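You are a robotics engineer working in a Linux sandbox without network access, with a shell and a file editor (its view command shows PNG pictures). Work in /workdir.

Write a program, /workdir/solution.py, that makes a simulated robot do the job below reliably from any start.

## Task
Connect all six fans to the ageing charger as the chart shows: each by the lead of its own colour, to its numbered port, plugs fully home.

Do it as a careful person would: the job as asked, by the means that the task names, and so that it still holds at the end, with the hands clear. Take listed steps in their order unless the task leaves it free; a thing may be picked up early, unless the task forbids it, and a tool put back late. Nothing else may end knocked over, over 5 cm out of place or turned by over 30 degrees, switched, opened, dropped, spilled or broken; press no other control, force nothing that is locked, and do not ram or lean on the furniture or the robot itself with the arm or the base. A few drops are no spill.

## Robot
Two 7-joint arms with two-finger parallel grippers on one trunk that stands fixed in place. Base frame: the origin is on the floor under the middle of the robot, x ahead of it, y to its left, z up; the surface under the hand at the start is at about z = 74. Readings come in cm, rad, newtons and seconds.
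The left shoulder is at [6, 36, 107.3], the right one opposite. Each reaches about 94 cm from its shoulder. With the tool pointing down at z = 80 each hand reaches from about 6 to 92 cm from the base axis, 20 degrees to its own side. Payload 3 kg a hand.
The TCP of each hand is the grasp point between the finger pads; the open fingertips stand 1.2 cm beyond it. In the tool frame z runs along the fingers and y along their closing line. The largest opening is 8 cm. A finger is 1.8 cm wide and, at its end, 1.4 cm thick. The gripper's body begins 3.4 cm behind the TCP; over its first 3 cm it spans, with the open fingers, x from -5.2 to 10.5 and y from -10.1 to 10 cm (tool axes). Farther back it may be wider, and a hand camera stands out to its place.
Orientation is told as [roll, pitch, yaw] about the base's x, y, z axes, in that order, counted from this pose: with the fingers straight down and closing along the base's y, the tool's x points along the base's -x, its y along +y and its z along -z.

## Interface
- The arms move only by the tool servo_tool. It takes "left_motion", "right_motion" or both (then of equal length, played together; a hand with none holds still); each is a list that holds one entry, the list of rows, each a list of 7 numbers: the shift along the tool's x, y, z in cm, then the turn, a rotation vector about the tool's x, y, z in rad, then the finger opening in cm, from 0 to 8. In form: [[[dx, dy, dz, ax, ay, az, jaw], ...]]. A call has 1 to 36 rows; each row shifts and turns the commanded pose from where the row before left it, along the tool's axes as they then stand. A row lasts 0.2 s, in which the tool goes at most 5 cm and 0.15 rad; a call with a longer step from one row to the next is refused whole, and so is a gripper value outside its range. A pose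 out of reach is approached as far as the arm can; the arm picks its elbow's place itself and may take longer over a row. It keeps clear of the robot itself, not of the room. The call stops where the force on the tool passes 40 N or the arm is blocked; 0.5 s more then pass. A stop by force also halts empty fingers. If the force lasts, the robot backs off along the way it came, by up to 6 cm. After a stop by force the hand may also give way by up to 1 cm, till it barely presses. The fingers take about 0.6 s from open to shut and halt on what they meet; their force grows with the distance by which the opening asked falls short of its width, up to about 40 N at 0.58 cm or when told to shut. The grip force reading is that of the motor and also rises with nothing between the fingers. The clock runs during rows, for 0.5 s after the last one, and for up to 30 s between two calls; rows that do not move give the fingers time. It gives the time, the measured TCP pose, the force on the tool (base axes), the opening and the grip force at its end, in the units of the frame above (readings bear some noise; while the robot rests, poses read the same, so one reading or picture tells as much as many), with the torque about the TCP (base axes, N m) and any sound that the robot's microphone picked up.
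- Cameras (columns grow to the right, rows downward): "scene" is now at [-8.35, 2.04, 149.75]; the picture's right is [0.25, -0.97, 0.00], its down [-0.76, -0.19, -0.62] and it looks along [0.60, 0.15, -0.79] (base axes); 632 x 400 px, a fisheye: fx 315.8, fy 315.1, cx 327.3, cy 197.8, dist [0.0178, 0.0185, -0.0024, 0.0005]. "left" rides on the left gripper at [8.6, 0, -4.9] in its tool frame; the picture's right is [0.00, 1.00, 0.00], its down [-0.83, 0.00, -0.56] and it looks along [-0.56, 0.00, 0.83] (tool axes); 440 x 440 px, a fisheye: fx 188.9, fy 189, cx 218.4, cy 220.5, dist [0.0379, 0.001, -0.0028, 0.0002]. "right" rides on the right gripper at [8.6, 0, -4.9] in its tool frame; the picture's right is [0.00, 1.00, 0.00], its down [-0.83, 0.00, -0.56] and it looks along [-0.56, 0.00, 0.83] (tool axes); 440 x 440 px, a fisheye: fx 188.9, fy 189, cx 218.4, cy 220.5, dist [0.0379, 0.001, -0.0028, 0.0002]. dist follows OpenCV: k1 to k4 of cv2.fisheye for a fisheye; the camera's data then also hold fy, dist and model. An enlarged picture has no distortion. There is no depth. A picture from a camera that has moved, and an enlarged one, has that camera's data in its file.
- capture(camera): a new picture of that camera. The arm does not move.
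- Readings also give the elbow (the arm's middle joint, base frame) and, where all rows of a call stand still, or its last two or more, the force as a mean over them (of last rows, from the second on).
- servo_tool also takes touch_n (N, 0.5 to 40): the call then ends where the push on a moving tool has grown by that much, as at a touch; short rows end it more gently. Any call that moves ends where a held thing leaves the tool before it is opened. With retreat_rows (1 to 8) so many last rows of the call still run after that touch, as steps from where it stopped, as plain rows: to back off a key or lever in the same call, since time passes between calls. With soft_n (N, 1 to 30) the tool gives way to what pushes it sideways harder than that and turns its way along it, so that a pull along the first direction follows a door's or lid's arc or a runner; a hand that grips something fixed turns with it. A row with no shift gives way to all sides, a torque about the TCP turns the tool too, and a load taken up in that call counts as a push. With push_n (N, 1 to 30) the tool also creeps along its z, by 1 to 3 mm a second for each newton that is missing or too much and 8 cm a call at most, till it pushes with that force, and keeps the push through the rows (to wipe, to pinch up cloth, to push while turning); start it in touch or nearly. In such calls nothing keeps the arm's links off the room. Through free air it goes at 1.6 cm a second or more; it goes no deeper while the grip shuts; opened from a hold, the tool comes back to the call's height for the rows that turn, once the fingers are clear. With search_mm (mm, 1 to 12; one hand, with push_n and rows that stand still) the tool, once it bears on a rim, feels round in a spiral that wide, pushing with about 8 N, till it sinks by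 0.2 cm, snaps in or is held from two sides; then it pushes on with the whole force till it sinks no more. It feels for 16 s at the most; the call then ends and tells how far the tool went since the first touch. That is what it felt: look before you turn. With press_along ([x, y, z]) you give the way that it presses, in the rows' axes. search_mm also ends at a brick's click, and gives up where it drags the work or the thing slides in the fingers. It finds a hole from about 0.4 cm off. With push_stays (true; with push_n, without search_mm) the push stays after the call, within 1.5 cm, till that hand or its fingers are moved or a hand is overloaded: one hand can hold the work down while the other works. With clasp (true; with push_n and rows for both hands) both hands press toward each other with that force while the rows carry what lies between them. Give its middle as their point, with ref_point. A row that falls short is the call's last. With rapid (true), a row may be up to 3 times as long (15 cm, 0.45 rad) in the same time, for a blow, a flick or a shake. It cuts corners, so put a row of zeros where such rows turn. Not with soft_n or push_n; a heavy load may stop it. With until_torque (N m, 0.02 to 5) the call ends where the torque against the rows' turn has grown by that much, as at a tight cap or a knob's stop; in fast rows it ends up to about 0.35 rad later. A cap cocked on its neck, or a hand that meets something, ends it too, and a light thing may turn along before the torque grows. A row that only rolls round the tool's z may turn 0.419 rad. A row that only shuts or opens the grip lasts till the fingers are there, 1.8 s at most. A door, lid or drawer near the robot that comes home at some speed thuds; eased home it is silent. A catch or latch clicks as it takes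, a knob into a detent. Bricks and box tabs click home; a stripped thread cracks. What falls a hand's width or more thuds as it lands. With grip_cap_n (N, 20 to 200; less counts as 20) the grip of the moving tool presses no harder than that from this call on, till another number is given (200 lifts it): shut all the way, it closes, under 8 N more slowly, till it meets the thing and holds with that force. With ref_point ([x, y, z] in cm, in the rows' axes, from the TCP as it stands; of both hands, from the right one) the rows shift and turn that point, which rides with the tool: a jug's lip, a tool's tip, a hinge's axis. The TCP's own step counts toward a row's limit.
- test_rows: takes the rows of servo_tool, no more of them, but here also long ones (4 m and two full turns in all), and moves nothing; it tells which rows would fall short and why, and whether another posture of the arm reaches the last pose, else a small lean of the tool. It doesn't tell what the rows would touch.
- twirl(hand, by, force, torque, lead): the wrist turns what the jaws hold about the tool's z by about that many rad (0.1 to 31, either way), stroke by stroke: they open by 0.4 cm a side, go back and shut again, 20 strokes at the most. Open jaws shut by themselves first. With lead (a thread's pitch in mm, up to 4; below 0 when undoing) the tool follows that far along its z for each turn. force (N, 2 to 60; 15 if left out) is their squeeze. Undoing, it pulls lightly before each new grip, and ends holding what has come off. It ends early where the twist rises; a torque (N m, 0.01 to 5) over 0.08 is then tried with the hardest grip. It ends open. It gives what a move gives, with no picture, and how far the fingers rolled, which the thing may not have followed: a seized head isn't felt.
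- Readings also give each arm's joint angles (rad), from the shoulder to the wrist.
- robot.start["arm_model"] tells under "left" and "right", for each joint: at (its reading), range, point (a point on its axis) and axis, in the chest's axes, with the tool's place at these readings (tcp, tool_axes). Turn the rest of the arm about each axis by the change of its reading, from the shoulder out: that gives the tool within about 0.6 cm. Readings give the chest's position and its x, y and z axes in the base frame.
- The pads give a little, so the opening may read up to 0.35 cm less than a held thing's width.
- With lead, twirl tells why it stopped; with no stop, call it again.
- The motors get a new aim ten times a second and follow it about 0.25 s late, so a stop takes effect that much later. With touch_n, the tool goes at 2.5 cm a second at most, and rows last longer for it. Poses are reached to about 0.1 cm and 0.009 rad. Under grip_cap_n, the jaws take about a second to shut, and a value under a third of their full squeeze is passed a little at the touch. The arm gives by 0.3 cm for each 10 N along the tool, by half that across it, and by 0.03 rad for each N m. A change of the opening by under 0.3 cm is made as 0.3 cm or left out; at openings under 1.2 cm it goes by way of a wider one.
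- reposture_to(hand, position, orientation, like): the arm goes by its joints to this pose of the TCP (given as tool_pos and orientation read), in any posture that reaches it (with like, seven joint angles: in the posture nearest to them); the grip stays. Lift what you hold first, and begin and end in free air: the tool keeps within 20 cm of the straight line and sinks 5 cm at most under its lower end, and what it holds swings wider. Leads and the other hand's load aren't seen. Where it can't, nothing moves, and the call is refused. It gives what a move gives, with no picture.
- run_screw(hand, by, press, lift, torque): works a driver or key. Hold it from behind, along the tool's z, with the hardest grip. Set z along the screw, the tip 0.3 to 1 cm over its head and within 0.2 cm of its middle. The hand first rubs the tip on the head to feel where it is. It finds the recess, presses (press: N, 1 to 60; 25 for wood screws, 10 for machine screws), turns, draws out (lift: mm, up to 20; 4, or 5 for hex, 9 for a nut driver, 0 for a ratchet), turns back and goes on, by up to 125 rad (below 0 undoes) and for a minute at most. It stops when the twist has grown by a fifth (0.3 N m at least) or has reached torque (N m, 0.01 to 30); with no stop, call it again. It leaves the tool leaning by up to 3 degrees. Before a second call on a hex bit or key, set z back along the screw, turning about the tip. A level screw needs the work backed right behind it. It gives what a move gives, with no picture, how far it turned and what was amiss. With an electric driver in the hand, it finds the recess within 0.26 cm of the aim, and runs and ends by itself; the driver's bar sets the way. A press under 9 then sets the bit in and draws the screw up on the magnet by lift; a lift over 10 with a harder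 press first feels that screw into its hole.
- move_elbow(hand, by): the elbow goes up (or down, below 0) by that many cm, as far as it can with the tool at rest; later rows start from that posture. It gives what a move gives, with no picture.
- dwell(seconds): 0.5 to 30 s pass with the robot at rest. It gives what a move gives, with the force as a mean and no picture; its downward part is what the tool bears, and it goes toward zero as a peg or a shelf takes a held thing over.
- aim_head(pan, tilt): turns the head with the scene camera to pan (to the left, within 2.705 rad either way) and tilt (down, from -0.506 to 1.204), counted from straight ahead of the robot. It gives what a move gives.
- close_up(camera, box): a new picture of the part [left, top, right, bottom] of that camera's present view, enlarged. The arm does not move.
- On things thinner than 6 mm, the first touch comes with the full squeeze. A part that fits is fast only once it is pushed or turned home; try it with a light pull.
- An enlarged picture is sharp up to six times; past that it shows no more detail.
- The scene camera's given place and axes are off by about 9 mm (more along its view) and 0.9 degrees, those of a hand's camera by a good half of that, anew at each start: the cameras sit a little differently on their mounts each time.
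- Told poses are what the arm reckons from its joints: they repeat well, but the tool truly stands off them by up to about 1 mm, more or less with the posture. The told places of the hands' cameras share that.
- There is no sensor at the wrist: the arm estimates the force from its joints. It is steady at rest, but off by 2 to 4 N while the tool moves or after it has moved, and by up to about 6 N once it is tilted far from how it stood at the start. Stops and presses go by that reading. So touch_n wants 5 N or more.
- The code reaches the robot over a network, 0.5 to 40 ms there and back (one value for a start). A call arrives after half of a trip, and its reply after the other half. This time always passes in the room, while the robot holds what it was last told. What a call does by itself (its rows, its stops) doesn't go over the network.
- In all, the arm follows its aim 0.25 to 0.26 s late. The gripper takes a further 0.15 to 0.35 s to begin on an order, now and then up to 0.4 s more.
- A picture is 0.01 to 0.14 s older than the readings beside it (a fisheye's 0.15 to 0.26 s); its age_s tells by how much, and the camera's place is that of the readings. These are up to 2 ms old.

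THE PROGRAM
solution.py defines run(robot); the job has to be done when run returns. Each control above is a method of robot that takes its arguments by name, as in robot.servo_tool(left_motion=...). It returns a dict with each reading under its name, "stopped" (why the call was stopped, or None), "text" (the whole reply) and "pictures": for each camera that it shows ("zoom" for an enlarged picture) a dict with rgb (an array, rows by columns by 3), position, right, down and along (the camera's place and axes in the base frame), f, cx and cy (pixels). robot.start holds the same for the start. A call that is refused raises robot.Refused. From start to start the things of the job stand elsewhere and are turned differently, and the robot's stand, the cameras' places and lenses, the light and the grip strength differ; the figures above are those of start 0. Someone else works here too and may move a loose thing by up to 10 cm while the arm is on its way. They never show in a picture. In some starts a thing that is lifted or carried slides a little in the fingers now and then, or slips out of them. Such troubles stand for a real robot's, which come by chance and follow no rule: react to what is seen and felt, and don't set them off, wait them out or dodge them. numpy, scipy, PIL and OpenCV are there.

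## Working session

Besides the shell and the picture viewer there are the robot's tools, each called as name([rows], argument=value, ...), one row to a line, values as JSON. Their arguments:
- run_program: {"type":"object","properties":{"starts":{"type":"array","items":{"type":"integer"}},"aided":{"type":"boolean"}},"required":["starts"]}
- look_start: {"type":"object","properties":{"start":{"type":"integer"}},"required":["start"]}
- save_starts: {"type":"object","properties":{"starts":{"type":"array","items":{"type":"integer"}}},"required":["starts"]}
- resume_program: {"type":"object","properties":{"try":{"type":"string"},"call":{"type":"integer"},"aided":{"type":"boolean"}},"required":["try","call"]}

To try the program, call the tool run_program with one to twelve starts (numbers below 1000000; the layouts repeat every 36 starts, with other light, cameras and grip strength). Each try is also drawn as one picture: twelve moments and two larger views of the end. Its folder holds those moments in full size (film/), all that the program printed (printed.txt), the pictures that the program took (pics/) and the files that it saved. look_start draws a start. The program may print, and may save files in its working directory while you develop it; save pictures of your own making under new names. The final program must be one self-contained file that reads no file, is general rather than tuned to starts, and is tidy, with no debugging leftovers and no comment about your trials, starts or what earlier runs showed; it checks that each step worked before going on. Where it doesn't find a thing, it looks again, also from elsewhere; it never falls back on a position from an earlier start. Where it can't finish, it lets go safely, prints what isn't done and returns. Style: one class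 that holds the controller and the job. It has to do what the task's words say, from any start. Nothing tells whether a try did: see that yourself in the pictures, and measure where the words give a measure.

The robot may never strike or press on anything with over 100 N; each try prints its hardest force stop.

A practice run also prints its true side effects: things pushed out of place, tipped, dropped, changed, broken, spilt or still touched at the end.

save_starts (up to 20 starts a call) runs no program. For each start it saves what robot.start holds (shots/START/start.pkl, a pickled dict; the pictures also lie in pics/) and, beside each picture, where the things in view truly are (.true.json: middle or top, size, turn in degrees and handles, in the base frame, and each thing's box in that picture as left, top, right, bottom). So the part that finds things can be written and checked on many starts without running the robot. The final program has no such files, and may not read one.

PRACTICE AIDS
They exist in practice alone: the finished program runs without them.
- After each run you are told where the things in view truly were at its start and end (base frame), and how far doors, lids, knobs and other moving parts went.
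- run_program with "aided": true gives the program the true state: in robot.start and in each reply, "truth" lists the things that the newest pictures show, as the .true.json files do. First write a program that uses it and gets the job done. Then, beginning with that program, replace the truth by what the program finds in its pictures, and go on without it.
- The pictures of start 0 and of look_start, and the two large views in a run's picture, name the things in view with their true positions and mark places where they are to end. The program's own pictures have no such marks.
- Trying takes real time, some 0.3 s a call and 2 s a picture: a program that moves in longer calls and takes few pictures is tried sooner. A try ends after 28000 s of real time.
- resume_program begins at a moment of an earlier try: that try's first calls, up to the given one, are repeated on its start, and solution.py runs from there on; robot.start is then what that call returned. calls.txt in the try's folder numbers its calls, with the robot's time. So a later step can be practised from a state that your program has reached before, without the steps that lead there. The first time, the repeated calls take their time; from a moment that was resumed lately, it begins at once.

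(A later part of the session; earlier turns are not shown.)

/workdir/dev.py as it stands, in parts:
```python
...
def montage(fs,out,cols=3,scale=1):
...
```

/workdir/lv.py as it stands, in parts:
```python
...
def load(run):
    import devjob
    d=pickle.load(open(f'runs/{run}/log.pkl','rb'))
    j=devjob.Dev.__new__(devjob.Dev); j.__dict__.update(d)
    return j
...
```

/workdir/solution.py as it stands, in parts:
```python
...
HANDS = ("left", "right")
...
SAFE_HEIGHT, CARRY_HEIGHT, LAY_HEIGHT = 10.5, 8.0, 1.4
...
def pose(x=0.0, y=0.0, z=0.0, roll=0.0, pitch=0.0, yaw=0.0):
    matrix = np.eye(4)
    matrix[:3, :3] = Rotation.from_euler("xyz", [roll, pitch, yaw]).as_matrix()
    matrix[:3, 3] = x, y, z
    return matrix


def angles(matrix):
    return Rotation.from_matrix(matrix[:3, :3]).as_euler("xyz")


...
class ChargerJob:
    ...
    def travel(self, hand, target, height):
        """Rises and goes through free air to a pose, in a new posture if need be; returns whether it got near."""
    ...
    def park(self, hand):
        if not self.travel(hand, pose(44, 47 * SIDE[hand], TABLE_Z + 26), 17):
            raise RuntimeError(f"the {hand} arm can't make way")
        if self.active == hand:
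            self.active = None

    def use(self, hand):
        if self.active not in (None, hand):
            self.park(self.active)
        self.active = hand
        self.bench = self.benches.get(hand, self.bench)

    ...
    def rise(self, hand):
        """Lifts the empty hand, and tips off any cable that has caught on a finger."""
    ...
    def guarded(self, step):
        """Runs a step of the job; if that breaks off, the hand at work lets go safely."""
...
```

```bash
cd /workdir; sed -n 1270,1510p solution.py
```

```text
            if not eased_in:
                snapped_before = self.snapped
                self.press_back(hand, key, True)
                self.in_doubt |= not (snapped_before or self.snapped)
        self.rise(hand)

    def fit_to_push(self, key, held):
        most = 0.65 if self.has_neighbour(key) else 2.3
        return np.abs(angles(held)).max() < 0.23 and 0.15 < self.overlap(key[1], held) < most

    def plug_in(self, hand, key, held):
        """Takes the held plug to its port and pushes it in; returns whether it is home."""
        kind = key[1]
        port = self.bench @ self.ports[key]
        standoff = port @ pose(x=-2.1 - METAL[kind] - PLUG_SIZE[kind][0] / 2)
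        if self.move(hand, lifted(standoff @ inverse(held), CARRY_HEIGHT), step=3):
            return False
        for rise in (0.08, 0.25, -0.08):
            if self.move(hand, standoff @ inverse(held), step=1.5, settle=STILL) or not self.holding(hand, kind):
                return False
            held, view = self.measure_held(hand, key, held, port)
            if held is None or not self.fit_to_push(key, held):
                return False
            mouth = self.find_port(view, port[:3, 3], kind, (0.35, 0.3))
            shift = np.zeros(3) if mouth is None else mouth - port[:3, 3]
            if self.push_in(hand, key, held, pose(*shift) @ port @ pose(z=rise)):
                return True
        return False

    def behind(self, key, gap):
        """The pose of the hand with the fingers that far behind a plug in its port."""
        return self.home(key) @ pose(-PLUG_SIZE[key[1]][0] / 2 - FINGER_WIDTH / 2 - gap, 0, 0.8)

    def press_back(self, hand, key, firmly):
        """Presses on a plug's back, with a finger either side of its sleeve, and opens before they can drag it out."""
        self.move(hand, self.behind(key, 0.9), step=0.4, settle=1, pressing=True)
        self.set_jaw(hand, 0.72)
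        self.push_on(hand, self.behind(key, 0), -0.25, 27 if firmly else 12)
        self.move(hand, self.drawn_back(self.aim[hand], 0.25), settle=1, pressing=True)
        self.set_jaw(hand, 1.3 if self.has_neighbour(key) else 2)

    def press_home(self, key, hand, plug, firmly):
        """Comes down astride the cable of a plug that was seen at this pose in its port, and presses it home."""
        self.use(hand)
        self.presses[key] += 1
        cable = placed(plug, [-PLUG_SIZE[key[1]][0] / 2 - FINGER_WIDTH / 2 - 1, 0, 0])
        before = pose(*cable, yaw=angles(self.bench)[2]) @ pose(z=0.8)
        way = self.raised(hand, SAFE_HEIGHT), lifted(before, SAFE_HEIGHT), before @ pose(z=2.5)
        if not (self.move(hand, *way, jaw=1.6) or self.move(hand, before, step=0.4, touch_n=7, settle=1)):
            self.press_back(hand, key, firmly)
        self.rise(hand)

    def seat_error(self, key, plug):
        """How far a plug stands out of its port, how far beside its middle, and how far it is askew."""
        off, nose = inverse(self.home(key)) @ plug, [PLUG_SIZE[key[1]][0] / 2, 0, 0]
        front = placed(off, nose) - nose
        return -front[0], np.abs(front[1:]).max(), np.abs(angles(off)[1:]).max()

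    def fit_seated(self, views, key):
        """The pose of a plug in its port, judged by its rear; None if it isn't there."""
        home = self.home(key)
        likes = [self.likeness(view, home, key) for view in views]
        if any(like is None for like in likes):
            return None
        for out in (0, 0.55):
            plug, share = self.fit_plug(views, likes, home @ pose(x=-out), key[1], [0.3, 0.1, 0.1, 0.05, 0.1, 0.1],
                                        lambda points: placed(inverse(home), points)[:, 0] > 0.3)
            if share > 0.5 and self.seat_error(key, plug)[1] < 0.5:
                return plug
        return None

    def check_group(self, keys, ports, distance, sides):
        """Marks the plugs of a group that stand askew or prouder than the deepest; returns those it doesn't see."""
        middle = np.mean(ports, 0) - [1.5, 0, 0]
        hand = min(HANDS, key=lambda hand: self.overreach(hand, self.bench @ pose(*middle)))
        self.use(hand)
        views = []
        for aside in sides:
            self.hover(hand, placed(self.bench, [-distance, middle[1] + aside, 18]))
            views.append(self.close_up(hand, [self.box(self.home(key), [-3, 2], [-2, 2], [0]) for key in keys]))
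        seen = {key: plug for key in keys if (plug := self.fit_seated(views, key)) is not None}
        deepest = np.clip(min((self.seat_error(*item)[0] for item in seen.items()), default=0), -0.08, -0.02)
        for key, plug in seen.items():
            out, _, askew = self.seat_error(key, plug)
            if out - deepest > 0.065 + 0.04 * min(self.presses[key], 3) or askew > 0.06 + 0.04 * self.presses[key]:
                self.slack[key] = hand, plug, out - deepest > 0.09
        return [key for key in keys if key not in seen]

    def check_ports(self):
        """Looks at all plugs that should be in, twice where in doubt; a missing one will be sought below its port."""
        self.slack, self.in_doubt = {}, False
        for ports in (FAN_PORTS[:3], CHARGER_PORTS[:3], CHARGER_PORTS[3:], FAN_PORTS[3:]):
            keys = [key for key in self.seated if tuple(self.ports[key][:3, 3]) in ports]
            for distance, sides in ((6, (-4, 4)), (10, (-7, 7))):
                if keys:
                    keys = self.check_group(keys, ports, distance, sides)
            for key in keys:
                self.seated.remove(key)
                self.plugs[key] = levelled(self.home(key) @ pose(x=-2), 0.4)

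    # ---------------------------------------------------------------- the job

    def choose_hand(self, key):
        def cost(hand):
            grip = levelled(self.plugs[key], LAY_HEIGHT) @ pose(x=self.holds_for(key)[0])
            pick, port = self.overreach(hand, grip), self.overreach(hand, self.home(key))
            faults = 40 * (self.unable.get(key) == hand) + 20 * (pick > 0.8)
            faults += 15 * (not self.wrist_turns(hand, grip)) + 10 * (not self.reaches_port(hand, key))
            return faults + max(pick, port, -4) - 1.5 * (hand == self.active) + 0.01 * port

        return min(HANDS, key=cost)

    def hindrance(self, key, other):
        """How much plugging in one plug will drag another about, or hang a cable in the way of taking it."""
        port, plug = self.ports[key][:2, 3], inverse(self.bench) @ self.plugs[key]
        way = placed(plug, [-20, 0, 0])[:2] - port
        share = np.linspace(0, 1, 25)[:, None]
        end = way * 22 / np.linalg.norm(way)
        cable = port + (1 - share) ** 2 * [-3, 0] + 2 * share * (1 - share) * [-13, 0] + share ** 2 * end
        grip = placed(inverse(self.bench) @ self.plugs[other], [-1, 0, 0])[:2]
        gap = np.linalg.norm(cable - grip, axis=1).min()
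        hangs = np.exp(-(gap / 3.5) ** 2) * np.interp(grip[0], [-14, -9], [2.5, 0.7])
        if key[0] == other[0]:
            drags = 0.13 * max(abs(port[1] - plug[1, 3]) - 5, 0) + 0.3 * (key[1] == "wide")
        else:
            drags = 0.3 * ((grip[1] - port[1]) * (grip[1] - plug[1, 3]) < 0)
        return hangs + drags * np.interp(grip[0], [-13, -7], [0.8, 1.5])

    def next_plug(self):
        """The first plug of the order that hangs the fewest cables over plugs that are still loose."""
        keys = frozenset(key for key in self.plugs if self.attempts[key] < ATTEMPTS)
        hindrance = {pair: self.hindrance(*pair) for pair in itertools.permutations(keys, 2)}
        neighbours = {key: self.neighbours(key) for key in keys}

        def cost(first, rest):
            hemmed_in = len(neighbours[first] - rest) == 2
            return sum(hindrance[first, other] for other in rest - {first}) + 0.3 * hemmed_in + least(rest - {first})

        @functools.lru_cache(None)
        def least(rest):
            return min((cost(first, rest) for first in rest), default=0)

        def bother(key):
            other_hand = self.choose_hand(key) != self.active
            return cost(key, keys) + 0.03 * other_hand + 0.7 * max(self.attempts[key] - 3, 0)

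        return min(sorted(keys), default=None, key=bother)

    def search_table(self):
        """Looks over the table while a loose plug's place is unknown."""
        for hand in sorted(HANDS, key=lambda hand: hand != self.active):
            if len(self.plugs) + len(self.seated) < len(self.ports):
                self.map_leads(self.look_over(hand))

    def connect(self, key):
        """Makes one attempt at a plug: puts it in, or lays it where it is easier to take."""
        self.attempts[key] += 1
        (key, views), hand = self.inspect(key), self.active
        if views is None:
            return
        if np.linalg.norm((self.plugs[key] - self.home(key))[:3, 3]) < 1:
            return self.seat(key)
        course, others = self.surroundings(views, self.plugs[key], key)
        for side in self.sides_to_fall(key, course):
            if self.topple(hand, key, side, others):
                return self.toppled[key].append(side)
        self.toppled[key].clear()
        grip = self.choose_grip(hand, key, course, others)
        if grip is None:
            return
        along, target, opening, direct, others = grip
        rest = levelled(target, LAY_HEIGHT) if direct else self.free_spot(hand, key, target)
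        if not self.take(hand, key, along, target, opening, others):
            self.barred[key].append(along)
            return self.let_go(hand)
        lying = inverse(self.hand_pose(hand)) @ self.plugs[key]
        yaw = np.interp(self.overlap(key[1], lying), [0.5, 1], [angles(lying)[2], 0])
        held = pose(lying[0, 3], np.sin(yaw), lying[2, 3], pitch=angles(lying)[1], yaw=yaw)
        ready = direct and self.holding(hand, key[1]) and self.fit_to_push(key, held)
        if not self.lift_out(hand, key, others) and ready and self.plug_in(hand, key, held):
            return self.seat(key)
        self.barred[key] = self.barred[key] + [along] if direct else []
        if self.state[hand + "_grip_width"] < 0.12:
            del self.plugs[key]
            return self.let_go(hand)
        self.plugs[key] = levelled(rest @ pose(x=self.trail(key, target)), 0.4)
        self.lay_down(hand, rest)

    def seat(self, key):
        self.seated.add(key)
        del self.plugs[key]

    def unfinished(self):
        return [key for key in itertools.product(COLOURS, ENDS) if key not in self.seated or key in self.slack]

    def work(self):
        """Presses home what is slack, plugs in all that is loose, and checks the ports."""
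        for key, fault in self.slack.items():
            self.press_home(key, *fault)
        self.search_table()
        while (key := self.next_plug()) is not None:
            self.connect(key)
            if self.in_doubt:
                self.check_ports()
            self.search_table()
        self.check_ports()

    def put_down(self, hand):
        """Leaves whatever the hand holds on the table before the bench."""
        if self.jaw[hand] == 0 and self.state[hand + "_grip_width"] > 0.12:
            self.move(hand, self.drawn_back(self.aim[hand], 2), step=1)
            self.lay_down(hand, levelled(self.aim[hand], LAY_HEIGHT))
        else:
            self.let_go(hand)

    def guarded(self, step):
        """Runs a step of the job; if that breaks off, the hand at work lets go safely."""
        try:
            return step()
        except Exception as trouble:
            print(f"A step broke off: {trouble!r}")
                self.put_down(self.active)
            return False

    def run(self):
        if any(self.guarded(self.survey) for _ in range(3)):
            for _ in range(ROUNDS):
                if any(self.attempts[key] < ATTEMPTS for key in self.unfinished()):
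                    self.guarded(self.work)
        if self.active:
            self.guarded(functools.partial(self.park, self.active))
        for colour, kind in self.unfinished():
            print(f"Not done: the {colour} lead is not fully home in {'the charger' if kind == 'wide' else 'its fan'}.")
        if not self.unfinished():
            print("All six fans are connected as the chart shows.")


def run(robot):
    ChargerJob(robot).run()
```

View /workdir/tmp/m.png

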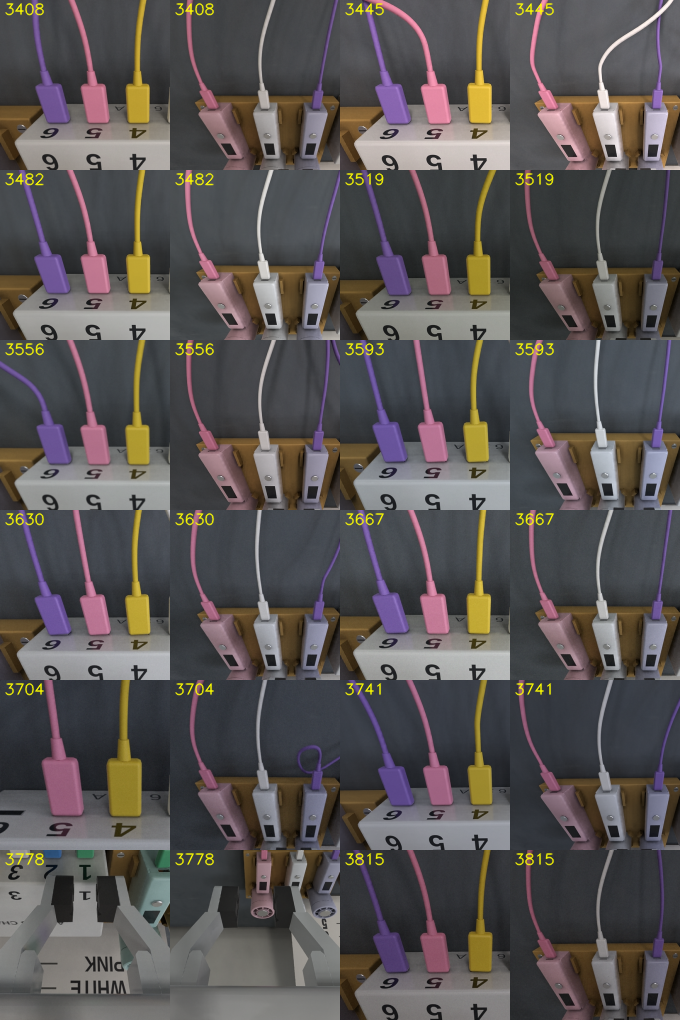

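```bash
cd /workdir; cat tmp/pink.py; cat tmp/sh.py; cat mv.py; ls runs/086_start3778/pics | tail -30; tail -30 runs/086_start3778/calls.txt | cut -c1-200; cat runs/086_start3778/printed.txt
```

```text
import sys,glob,os,numpy as np,cv2
from PIL import Image
from dev import montage
ims=[]
for d in sorted(glob.glob(f'runs/{sys.argv[1]}_start*'),key=lambda d:int(d.split('start')[1])):
    pics=sorted(glob.glob(d+'/pics/*.png'),key=lambda f:int(os.path.basename(f).split('_')[0]))
    for f in (pics[-3],pics[-1]):
        im=np.array(Image.open(f).convert('RGB')); k=min(310/im.shape[1],170/im.shape[0])
        im=cv2.resize(im,None,fx=k,fy=k,interpolation=cv2.INTER_AREA)
        cv2.putText(im,d.split('start')[1],(4,14),0,0.5,(255,255,0),1,cv2.LINE_AA); ims.append(im)
montage(ims,'tmp/m.png',cols=4)
import sys,numpy as np,cv2
from PIL import Image
from dev import montage
d=sys.argv[1]; size=int(sys.argv[2]); cols=int(sys.argv[3]); ims=[]
import glob
for n in sys.argv[4:]:
    f=glob.glob(f'runs/{d}/pics/{int(n):03d}_*.png')[0]
    im=np.array(Image.open(f).convert('RGB')); k=size/max(im.shape[:2])
    im=cv2.resize(im,None,fx=k,fy=k,interpolation=cv2.INTER_AREA if k<1 else cv2.INTER_CUBIC)
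    cv2.putText(im,n,(4,14),0,0.5,(255,255,0),1,cv2.LINE_AA); ims.append(im)
montage(ims,'tmp/m.png',cols=cols)
# mv.py run size cols call,call,... | tagprefix[:slice]
import sys,pickle,numpy as np,cv2,glob,os
from PIL import Image
run,size,cols,sel=sys.argv[1],int(sys.argv[2]),int(sys.argv[3]),sys.argv[4]
if '_' not in run: run=sorted(glob.glob(f'runs/*_start{run}'))[-1][5:]
calls=[l.split() for l in open(f'runs/{run}/calls.txt')]
pics=sorted(glob.glob(f'runs/{run}/pics/*.png'),key=lambda f:int(os.path.basename(f).split('_')[0]))
pics=[f for f in pics if not os.path.basename(f).startswith('000')]
shots=[int(c[0]) for c in calls if c[3] in('close_up','capture')]
by=dict(zip(shots[-len(pics):],pics))
want=[]
for s in sel.split(','):
    if '-' in s: a,b=map(int,s.split('-')); want+=[c for c in by if a<=c<=b]
    else: want.append(max(c for c in by if c<=int(s)))
ims=[]
for c in want:
    im=np.array(Image.open(by[c]).convert('RGB')); k=size/max(im.shape[:2])
    im=cv2.resize(im,None,fx=k,fy=k,interpolation=cv2.INTER_AREA if k<1 else cv2.INTER_CUBIC)
    cv2.putText(im,str(c),(4,14),0,0.5,(255,255,0),1,cv2.LINE_AA); ims.append(im)
from dev import montage
montage(ims,'tmp/m.png',cols=cols); print(run,want,len(shots),len(pics))
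949_zoom.json
949_zoom.png
951_zoom.json
951_zoom.png
953_zoom.json
953_zoom.png
955_zoom.json
955_zoom.png
968_zoom.json
968_zoom.png
970_zoom.json
970_zoom.png
972_zoom.json
972_zoom.png
974_zoom.json
974_zoom.png
976_zoom.json
976_zoom.png
978_zoom.json
978_zoom.png
989_zoom.json
989_zoom.png
991_zoom.json
991_zoom.png
993_zoom.json
993_zoom.png
995_zoom.json
995_zoom.png
997_zoom.json
997_zoom.png
1397 2098.8 s servo_tool
1398 2099.7 s servo_tool
1399 2100.8 s servo_tool
1400 2100.8 s close_up
1401 2104.5 s servo_tool
1402 2107.6 s servo_tool
1403 2109.7 s servo_tool
1404 2110.8 s servo_tool
1405 2111.7 s servo_tool
1406 2113.6 s servo_tool
1407 2114.7 s servo_tool
1408 2115.9 s servo_tool
1409 2117.2 s servo_tool
1410 2118.3 s servo_tool
1411 2119.4 s servo_tool
1412 2120.5 s servo_tool
1413 2121.8 s servo_tool
1414 2122.8 s servo_tool
1415 2123.7 s servo_tool
1416 2124.8 s servo_tool
1417 2124.8 s close_up
1418 2127.3 s servo_tool
1419 2128.4 s servo_tool
1420 2129.6 s servo_tool
1421 2130.5 s servo_tool
1422 2130.5 s close_up
1423 2133.1 s servo_tool
1424 2135.3 s move_elbow
1425 2136.0 s servo_tool
1426 2138.0 s reposture_to
A step broke off: RuntimeError('the right hand met something')
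All six fans are connected as the chart shows.
```

```bash
cd /workdir; wc -l runs/086_start3704/calls.txt; grep -n -E "reposture|move_elbow|dwell" runs/086_start3704/calls.txt | cut -c1-220; head -5 runs/086_start3704/calls.txt | cut -c1-300; echo; grep -n -E "reposture|move_elbow|dwell" runs/086_start3778/calls.txt | cut -c1-220
```

```text
1238 runs/086_start3704/calls.txt
584:584 797.4 s move_elbow
588:588 803.9 s move_elbow
592:592 811.3 s dwell
595:595 819.2 s move_elbow
1 2.8 s servo_tool
2 5.9 s servo_tool
3 7.0 s aim_head
4 7.0 s capture
5 7.1 s close_up

1300:1300 1967.5 s dwell
1424:1424 2135.3 s move_elbow
1426:1426 2138.0 s reposture_to
```

```bash
cd /workdir; sed -n 570,600p runs/086_start3704/calls.txt; python3 mv.py 086_start3704 330 4 555-612; cp tmp/m.png tmp/m1.png; sed -n 1370,1426p runs/086_start3778/calls.txt; python3 mv.py 086_start3778 330 4 1360-1426; ls runs/086_start3778/film
```

```text
570 770.2 s servo_tool
571 775.3 s servo_tool
572 776.9 s servo_tool
573 778.6 s servo_tool
574 780.3 s servo_tool
575 782.0 s servo_tool
576 783.8 s servo_tool
577 785.5 s servo_tool
578 786.8 s servo_tool
579 786.8 s close_up
580 789.9 s servo_tool
581 792.1 s servo_tool
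582 792.1 s close_up
583 796.5 s servo_tool
584 797.4 s move_elbow
585 799.9 s servo_tool
586 799.9 s close_up
587 802.7 s servo_tool
588 803.9 s move_elbow
589 806.4 s servo_tool
590 806.4 s close_up
591 809.8 s servo_tool
592 811.3 s dwell
593 813.8 s servo_tool
594 817.9 s servo_tool
595 819.2 s move_elbow
596 822.7 s servo_tool
597 822.7 s close_up
598 824.7 s servo_tool
599 824.7 s close_up
600 827.5 s servo_tool
086_start3704 [555, 557, 560, 563, 565, 567, 569, 579, 582, 586, 590, 597, 599, 601, 603, 606, 608, 610, 612] 397 397
1370 2063.8 s servo_tool
1371 2067.1 s servo_tool
1372 2069.2 s servo_tool
1373 2070.3 s servo_tool
1374 2071.2 s servo_tool
1375 2073.1 s servo_tool
1376 2074.2 s servo_tool
1377 2075.3 s servo_tool
1378 2076.4 s servo_tool
1379 2077.6 s servo_tool
1380 2078.7 s servo_tool
1381 2080.0 s servo_tool
1382 2081.3 s servo_tool
1383 2082.2 s servo_tool
1384 2083.3 s servo_tool
1385 2084.4 s servo_tool
1386 2084.5 s close_up
1387 2085.6 s servo_tool
1388 2087.7 s servo_tool
1389 2088.6 s servo_tool
1390 2090.1 s servo_tool
1391 2092.1 s servo_tool
1392 2093.2 s servo_tool
1393 2094.3 s servo_tool
1394 2095.6 s servo_tool
1395 2096.7 s servo_tool
1396 2097.8 s servo_tool
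1397 2098.8 s servo_tool
1398 2099.7 s servo_tool
1399 2100.8 s servo_tool
1400 2100.8 s close_up
1401 2104.5 s servo_tool
1402 2107.6 s servo_tool
1403 2109.7 s servo_tool
1404 2110.8 s servo_tool
1405 2111.7 s servo_tool
1406 2113.6 s servo_tool
1407 2114.7 s servo_tool
1408 2115.9 s servo_tool
1409 2117.2 s servo_tool
1410 2118.3 s servo_tool
1411 2119.4 s servo_tool
1412 2120.5 s servo_tool
1413 2121.8 s servo_tool
1414 2122.8 s servo_tool
1415 2123.7 s servo_tool
1416 2124.8 s servo_tool
1417 2124.8 s close_up
1418 2127.3 s servo_tool
1419 2128.4 s servo_tool
1420 2129.6 s servo_tool
1421 2130.5 s servo_tool
1422 2130.5 s close_up
1423 2133.1 s servo_tool
1424 2135.3 s move_elbow
1425 2136.0 s servo_tool
1426 2138.0 s reposture_to
086_start3778 [1360, 1363, 1365, 1367, 1369, 1386, 1400, 1417, 1422] 371 371
00_0s.png
01_42s.png
02_116s.png
03_179s.png
04_348s.png
05_540s.png
06_746s.png
07_921s.png
08_1260s.png
09_1557s.png
10_2019s.png
11_2138s.png
```

View /workdir/tmp/m1.png

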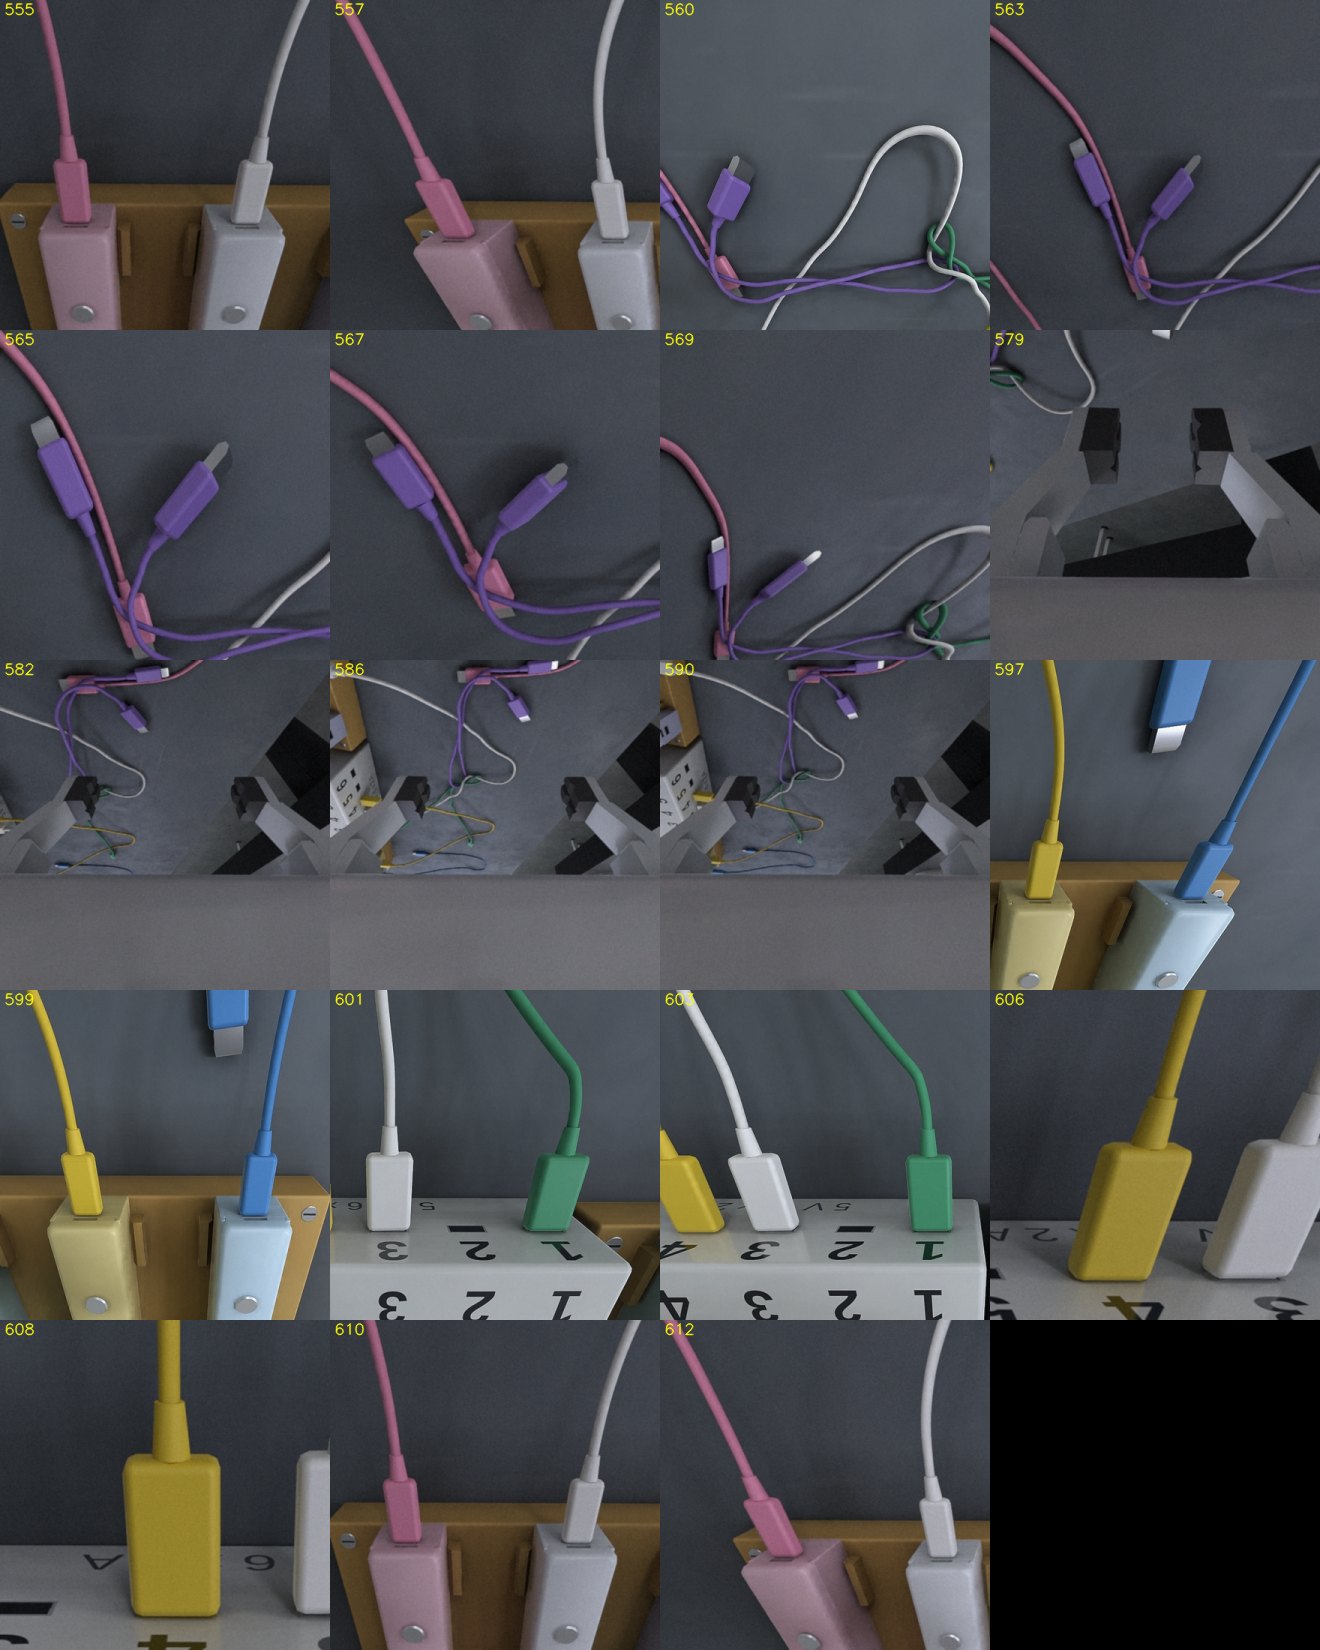

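View /workdir/tmp/m.png

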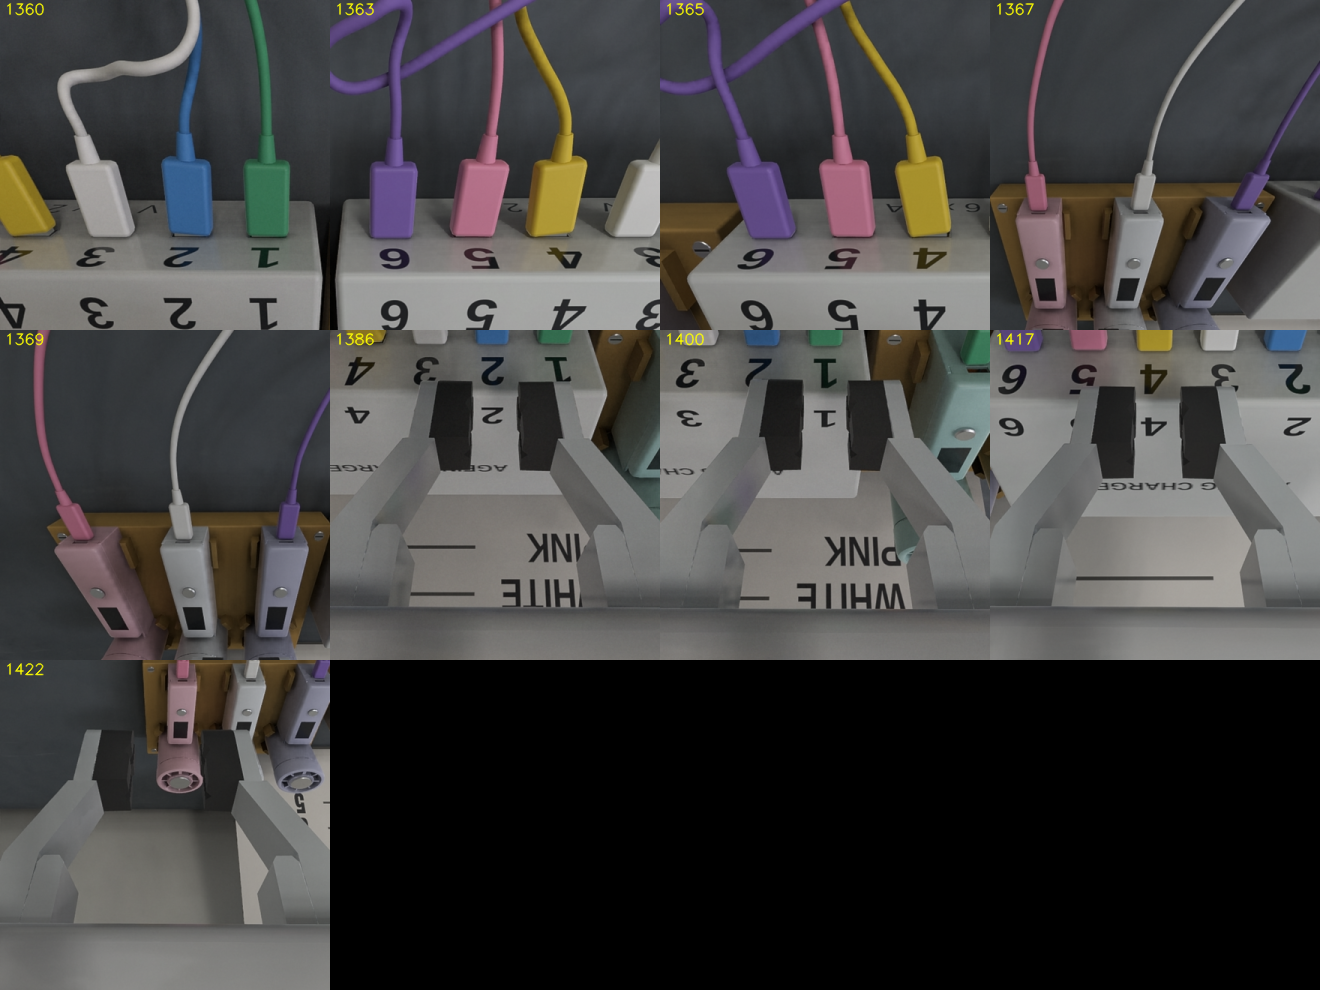

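```bash
cd /workdir; cat > tmp/poses.py <<'E'
import sys,glob,os,json,numpy as np,pickle
from scipy.spatial.transform import Rotation as R
run=sys.argv[1]; a,b=map(int,sys.argv[2].split('-'))
calls=[l.split() for l in open(f'runs/{run}/calls.txt')]
pics=sorted(glob.glob(f'runs/{run}/pics/*.json'),key=lambda f:int(os.path.basename(f).split('_')[0]))
pics=[f for f in pics if not os.path.basename(f).startswith('000') and 'true' not in f]
shots=[int(c[0]) for c in calls if c[3] in('close_up','capture')]
by=dict(zip(shots[-len(pics):],pics))
for c,f in by.items():
    if a<=c<=b:
        d=json.load(open(f)); print(c,os.path.basename(f),{k:(np.round(v,2).tolist() if k in('position','along','right','down') else v) for k,v in d.items() if k in ('position','along','right','down')})
print(d.keys())
E
python3 tmp/poses.py 086_start3704 560-603; python3 tmp/poses.py 086_start3778 1360-1426; ls runs/086_start3704/film; ls src; cat mkfinal.py; cat build.sh
```

```text
560 613_zoom.json {'position': [53.32, -12.17, 88.98], 'right': [-0.01, 1.0, 0.0], 'down': [0.77, 0.0, 0.64], 'along': [0.64, 0.0, -0.77]}
563 616_zoom.json {'position': [53.22, -19.33, 88.93], 'right': [0.0, 1.0, -0.0], 'down': [0.76, -0.0, 0.65], 'along': [0.65, -0.0, -0.76]}
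565 618_zoom.json {'position': [53.12, -19.15, 88.93], 'right': [0.0, 1.0, -0.0], 'down': [0.76, -0.0, 0.65], 'along': [0.65, -0.0, -0.76]}
567 620_zoom.json {'position': [43.98, -16.38, 88.85], 'right': [0.0, 1.0, 0.0], 'down': [0.76, -0.0, 0.65], 'along': [0.65, -0.0, -0.76]}
569 622_zoom.json {'position': [52.38, -28.76, 88.97], 'right': [-0.0, 1.0, 0.0], 'down': [0.76, -0.0, 0.65], 'along': [0.65, 0.0, -0.76]}
579 632_zoom.json {'position': [60.43, -25.08, 89.23], 'right': [-0.67, -0.73, -0.13], 'down': [-0.66, 0.51, 0.55], 'along': [-0.34, 0.45, -0.82]}
582 636_zoom.json {'position': [53.63, -27.92, 89.75], 'right': [-0.97, -0.23, 0.0], 'down': [-0.19, 0.8, 0.56], 'along': [-0.13, 0.55, -0.83]}
586 640_zoom.json {'position': [59.46, -26.42, 91.87], 'right': [-0.97, -0.23, -0.01], 'down': [-0.2, 0.8, 0.57], 'along': [-0.13, 0.55, -0.82]}
590 644_zoom.json {'position': [59.44, -26.39, 92.89], 'right': [-0.97, -0.24, -0.0], 'down': [-0.2, 0.8, 0.56], 'along': [-0.13, 0.55, -0.83]}
597 651_zoom.json {'position': [66.87, 19.47, 91.8], 'right': [-0.0, 1.0, 0.0], 'down': [0.77, 0.0, 0.64], 'along': [0.64, 0.01, -0.77]}
599 653_zoom.json {'position': [66.96, 27.49, 91.97], 'right': [-0.0, 1.0, 0.0], 'down': [0.77, 0.0, 0.64], 'along': [0.64, 0.01, -0.77]}
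601 655_zoom.json {'position': [66.96, 2.5, 91.87], 'right': [-0.0, 1.0, 0.0], 'down': [0.77, 0.0, 0.64], 'along': [0.64, 0.01, -0.77]}
603 657_zoom.json {'position': [66.95, 10.51, 91.98], 'right': [-0.0, 1.0, 0.0], 'down': [0.77, 0.0, 0.64], 'along': [0.64, 0.01, -0.77]}
dict_keys(['position', 'right', 'down', 'along', 'f', 'cx', 'cy', 'age_s'])
1360 1432_zoom.json {'position': [56.87, 5.61, 92.04], 'right': [0.01, 1.0, -0.0], 'down': [0.76, -0.0, 0.65], 'along': [0.65, -0.0, -0.76]}
1363 1435_zoom.json {'position': [56.93, -11.44, 92.06], 'right': [0.0, 1.0, 0.0], 'down': [0.77, -0.0, 0.64], 'along': [0.64, 0.0, -0.77]}
1365 1437_zoom.json {'position': [56.95, -3.43, 92.06], 'right': [0.0, 1.0, 0.0], 'down': [0.77, -0.0, 0.64], 'along': [0.64, 0.0, -0.77]}
1367 1439_zoom.json {'position': [56.99, -28.5, 91.92], 'right': [0.0, 1.0, 0.0], 'down': [0.77, -0.0, 0.64], 'along': [0.64, 0.0, -0.77]}
1369 1441_zoom.json {'position': [56.93, -20.46, 91.95], 'right': [0.0, 1.0, 0.0], 'down': [0.77, -0.0, 0.64], 'along': [0.64, 0.0, -0.77]}
1386 1458_zoom.json {'position': [50.64, 1.63, 89.36], 'right': [0.01, 1.0, 0.0], 'down': [0.82, -0.01, 0.57], 'along': [0.57, -0.0, -0.82]}
1400 1472_zoom.json {'position': [50.55, 4.61, 89.22], 'right': [0.01, 1.0, 0.0], 'down': [0.82, -0.01, 0.57], 'along': [0.57, -0.0, -0.82]}
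1417 1490_zoom.json {'position': [50.85, -4.46, 89.37], 'right': [-0.0, 1.0, 0.0], 'down': [0.83, -0.0, 0.56], 'along': [0.56, 0.0, -0.83]}
1422 1495_zoom.json {'position': [40.42, -33.05, 101.77], 'right': [-0.0, 1.0, 0.0], 'down': [0.82, 0.0, 0.57], 'along': [0.57, 0.0, -0.82]}
dict_keys(['position', 'right', 'down', 'along', 'f', 'cx', 'cy', 'age_s'])
00_0s.png
01_43s.png
02_93s.png
03_165s.png
04_258s.png
05_395s.png
06_571s.png
07_708s.png
08_878s.png
09_1141s.png
10_1407s.png
11_1733s.png
00_head.py
10_arms.py
20_survey.py
30_find.py
40_fit.py
50_grasp.py
60_insert.py
70_job.py
import re, ast, subprocess, glob
text = "".join(open(f).read() for f in sorted(glob.glob("src/*.py")))
lines = [l for l in text.split("\n") if not re.match(r"\s*self\.note\(", l)]
text = "\n".join(lines).rstrip("\n") + "\n\n\ndef run(robot):\n    ChargerJob(robot).run()\n"
tree = ast.parse(text)
open("final.py", "w").write(text)
assert "note" not in re.sub(r"notes those", "", text)
# unused locals, constants, methods, attributes
for fn in ast.walk(tree):
    if isinstance(fn, ast.FunctionDef):
        stores = {n.id for n in ast.walk(fn) if isinstance(n, ast.Name) and isinstance(n.ctx, ast.Store)} | {a.arg for a in fn.args.args}
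        loads = {n.id for n in ast.walk(fn) if isinstance(n, ast.Name) and isinstance(n.ctx, ast.Load)}
        if stores - loads - {"_"}: print(fn.name, "unused", stores - loads - {"_"})
        if fn.name not in ("__init__",) and len(re.findall(r"\b" + fn.name + r"\b", text)) < 2: print("method unused", fn.name)
for name in set(re.findall(r"\b[A-Z][A-Z_]{2,}\b", text)):
    if len(re.findall(r"\b" + name + r"\b", text)) < 2: print("const", name)
for name in set(re.findall(r"self\.(\w+)", text)):
    if len(re.findall(r"self\." + name + r"\b", text)) < 2 and f"def {name}(" not in text: print("attr", name)
print(len(text.split("\n")), "lines; longest", max(map(len, text.split("\n"))), "; over 130:", sum(len(l) > 130 for l in text.split("\n")))
#!/bin/bash
# build.sh [tail]  -> job.py (always) and solution.py (job.py + dev tail + tail)
cd /workdir; cat src/*.py > job.py; cat job.py devtail.py > devjob.py; cat devjob.py $1 > solution.py
```

```bash
cd /workdir; python3 - <<'E'
import glob,numpy as np,cv2
from PIL import Image
from dev import montage
ims=[]
for f in sorted(glob.glob('runs/086_start3704/film/*.png'))[5:11]+sorted(glob.glob('runs/086_start3778/film/*.png'))[9:12]:
    im=np.array(Image.open(f).convert('RGB')); k=480/im.shape[1]
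    im=cv2.resize(im,None,fx=k,fy=k,interpolation=cv2.INTER_AREA)
    cv2.putText(im,f[14:],(4,14),0,0.5,(255,255,0),1,cv2.LINE_AA); ims.append(im)
montage(ims,'tmp/m.png',cols=3)
E
for d in runs/08[3-6]_start*; do n=$(grep -c move_elbow $d/calls.txt); r=$(grep -c reposture $d/calls.txt); [ $n != 0 -o $r != 0 ] && echo $d elbow $n repost $r; done
```

```text
runs/084_start2594 elbow 1 repost 1
runs/085_start3223 elbow 0 repost 2
runs/086_start3704 elbow 3 repost 0
runs/086_start3778 elbow 1 repost 1
```

View /workdir/tmp/m.png

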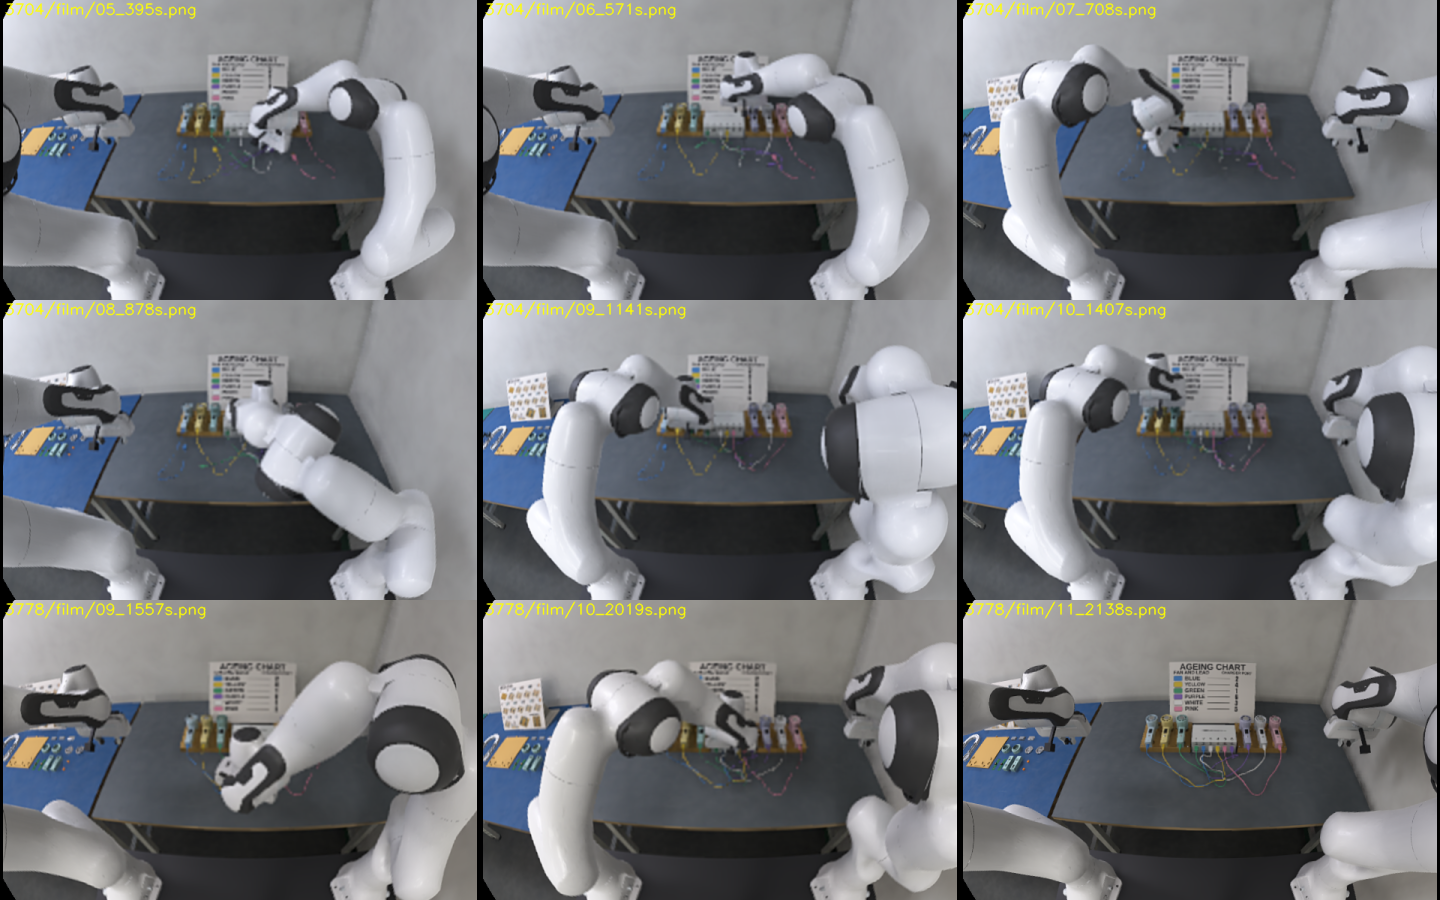

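```bash
cd /workdir; cat > tmp/tiptail.py <<'E'


class Probe(ChargerJob):
    def call(self, control, **arguments):
        stopped = super().call(control, **arguments)
        hand = arguments.get("hand") or ("left" if "left_motion" in arguments else "right")
        s = self.state
        print(control[:6], hand[0], np.round(s[hand + "_tool_pos"]).tolist(), np.round(s[hand + "_orientation"], 1).tolist(), "elbow", np.round(s[hand + "_elbow"]).tolist(),
              "q", np.round(s[hand + "_joint angles"], 1).tolist(), "F", round(float(np.linalg.norm(s[hand + "_ft_force"]))), (stopped or "")[:150])
        return stopped

    def hooked_side(self, hand):
        return self.sides.pop(0) if self.sides else 0


def run(robot):
    job = Probe(robot)
    job.bench = pose(72.9, 0, 74)
    for hand in HANDS:
        job.park(hand)
    for hand, at, sides in CASES:
        print("CASE", hand, np.round(at[:3, 3]), round(angles(at)[2], 1), sides)
        job.use(hand)
        job.travel(hand, at, SAFE_HEIGHT)
        job.sides = list(sides)
        job.rise(hand)
        job.guarded(lambda: job.park(hand))
E
(cat tmp/final_v17.py tmp/tiptail.py; echo 'CASES = [("right", pose(54.1,-19.3,84.4,yaw=2.4), (1,-1,-1,-1))]') > solution.py
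```

```text
(no output)
```

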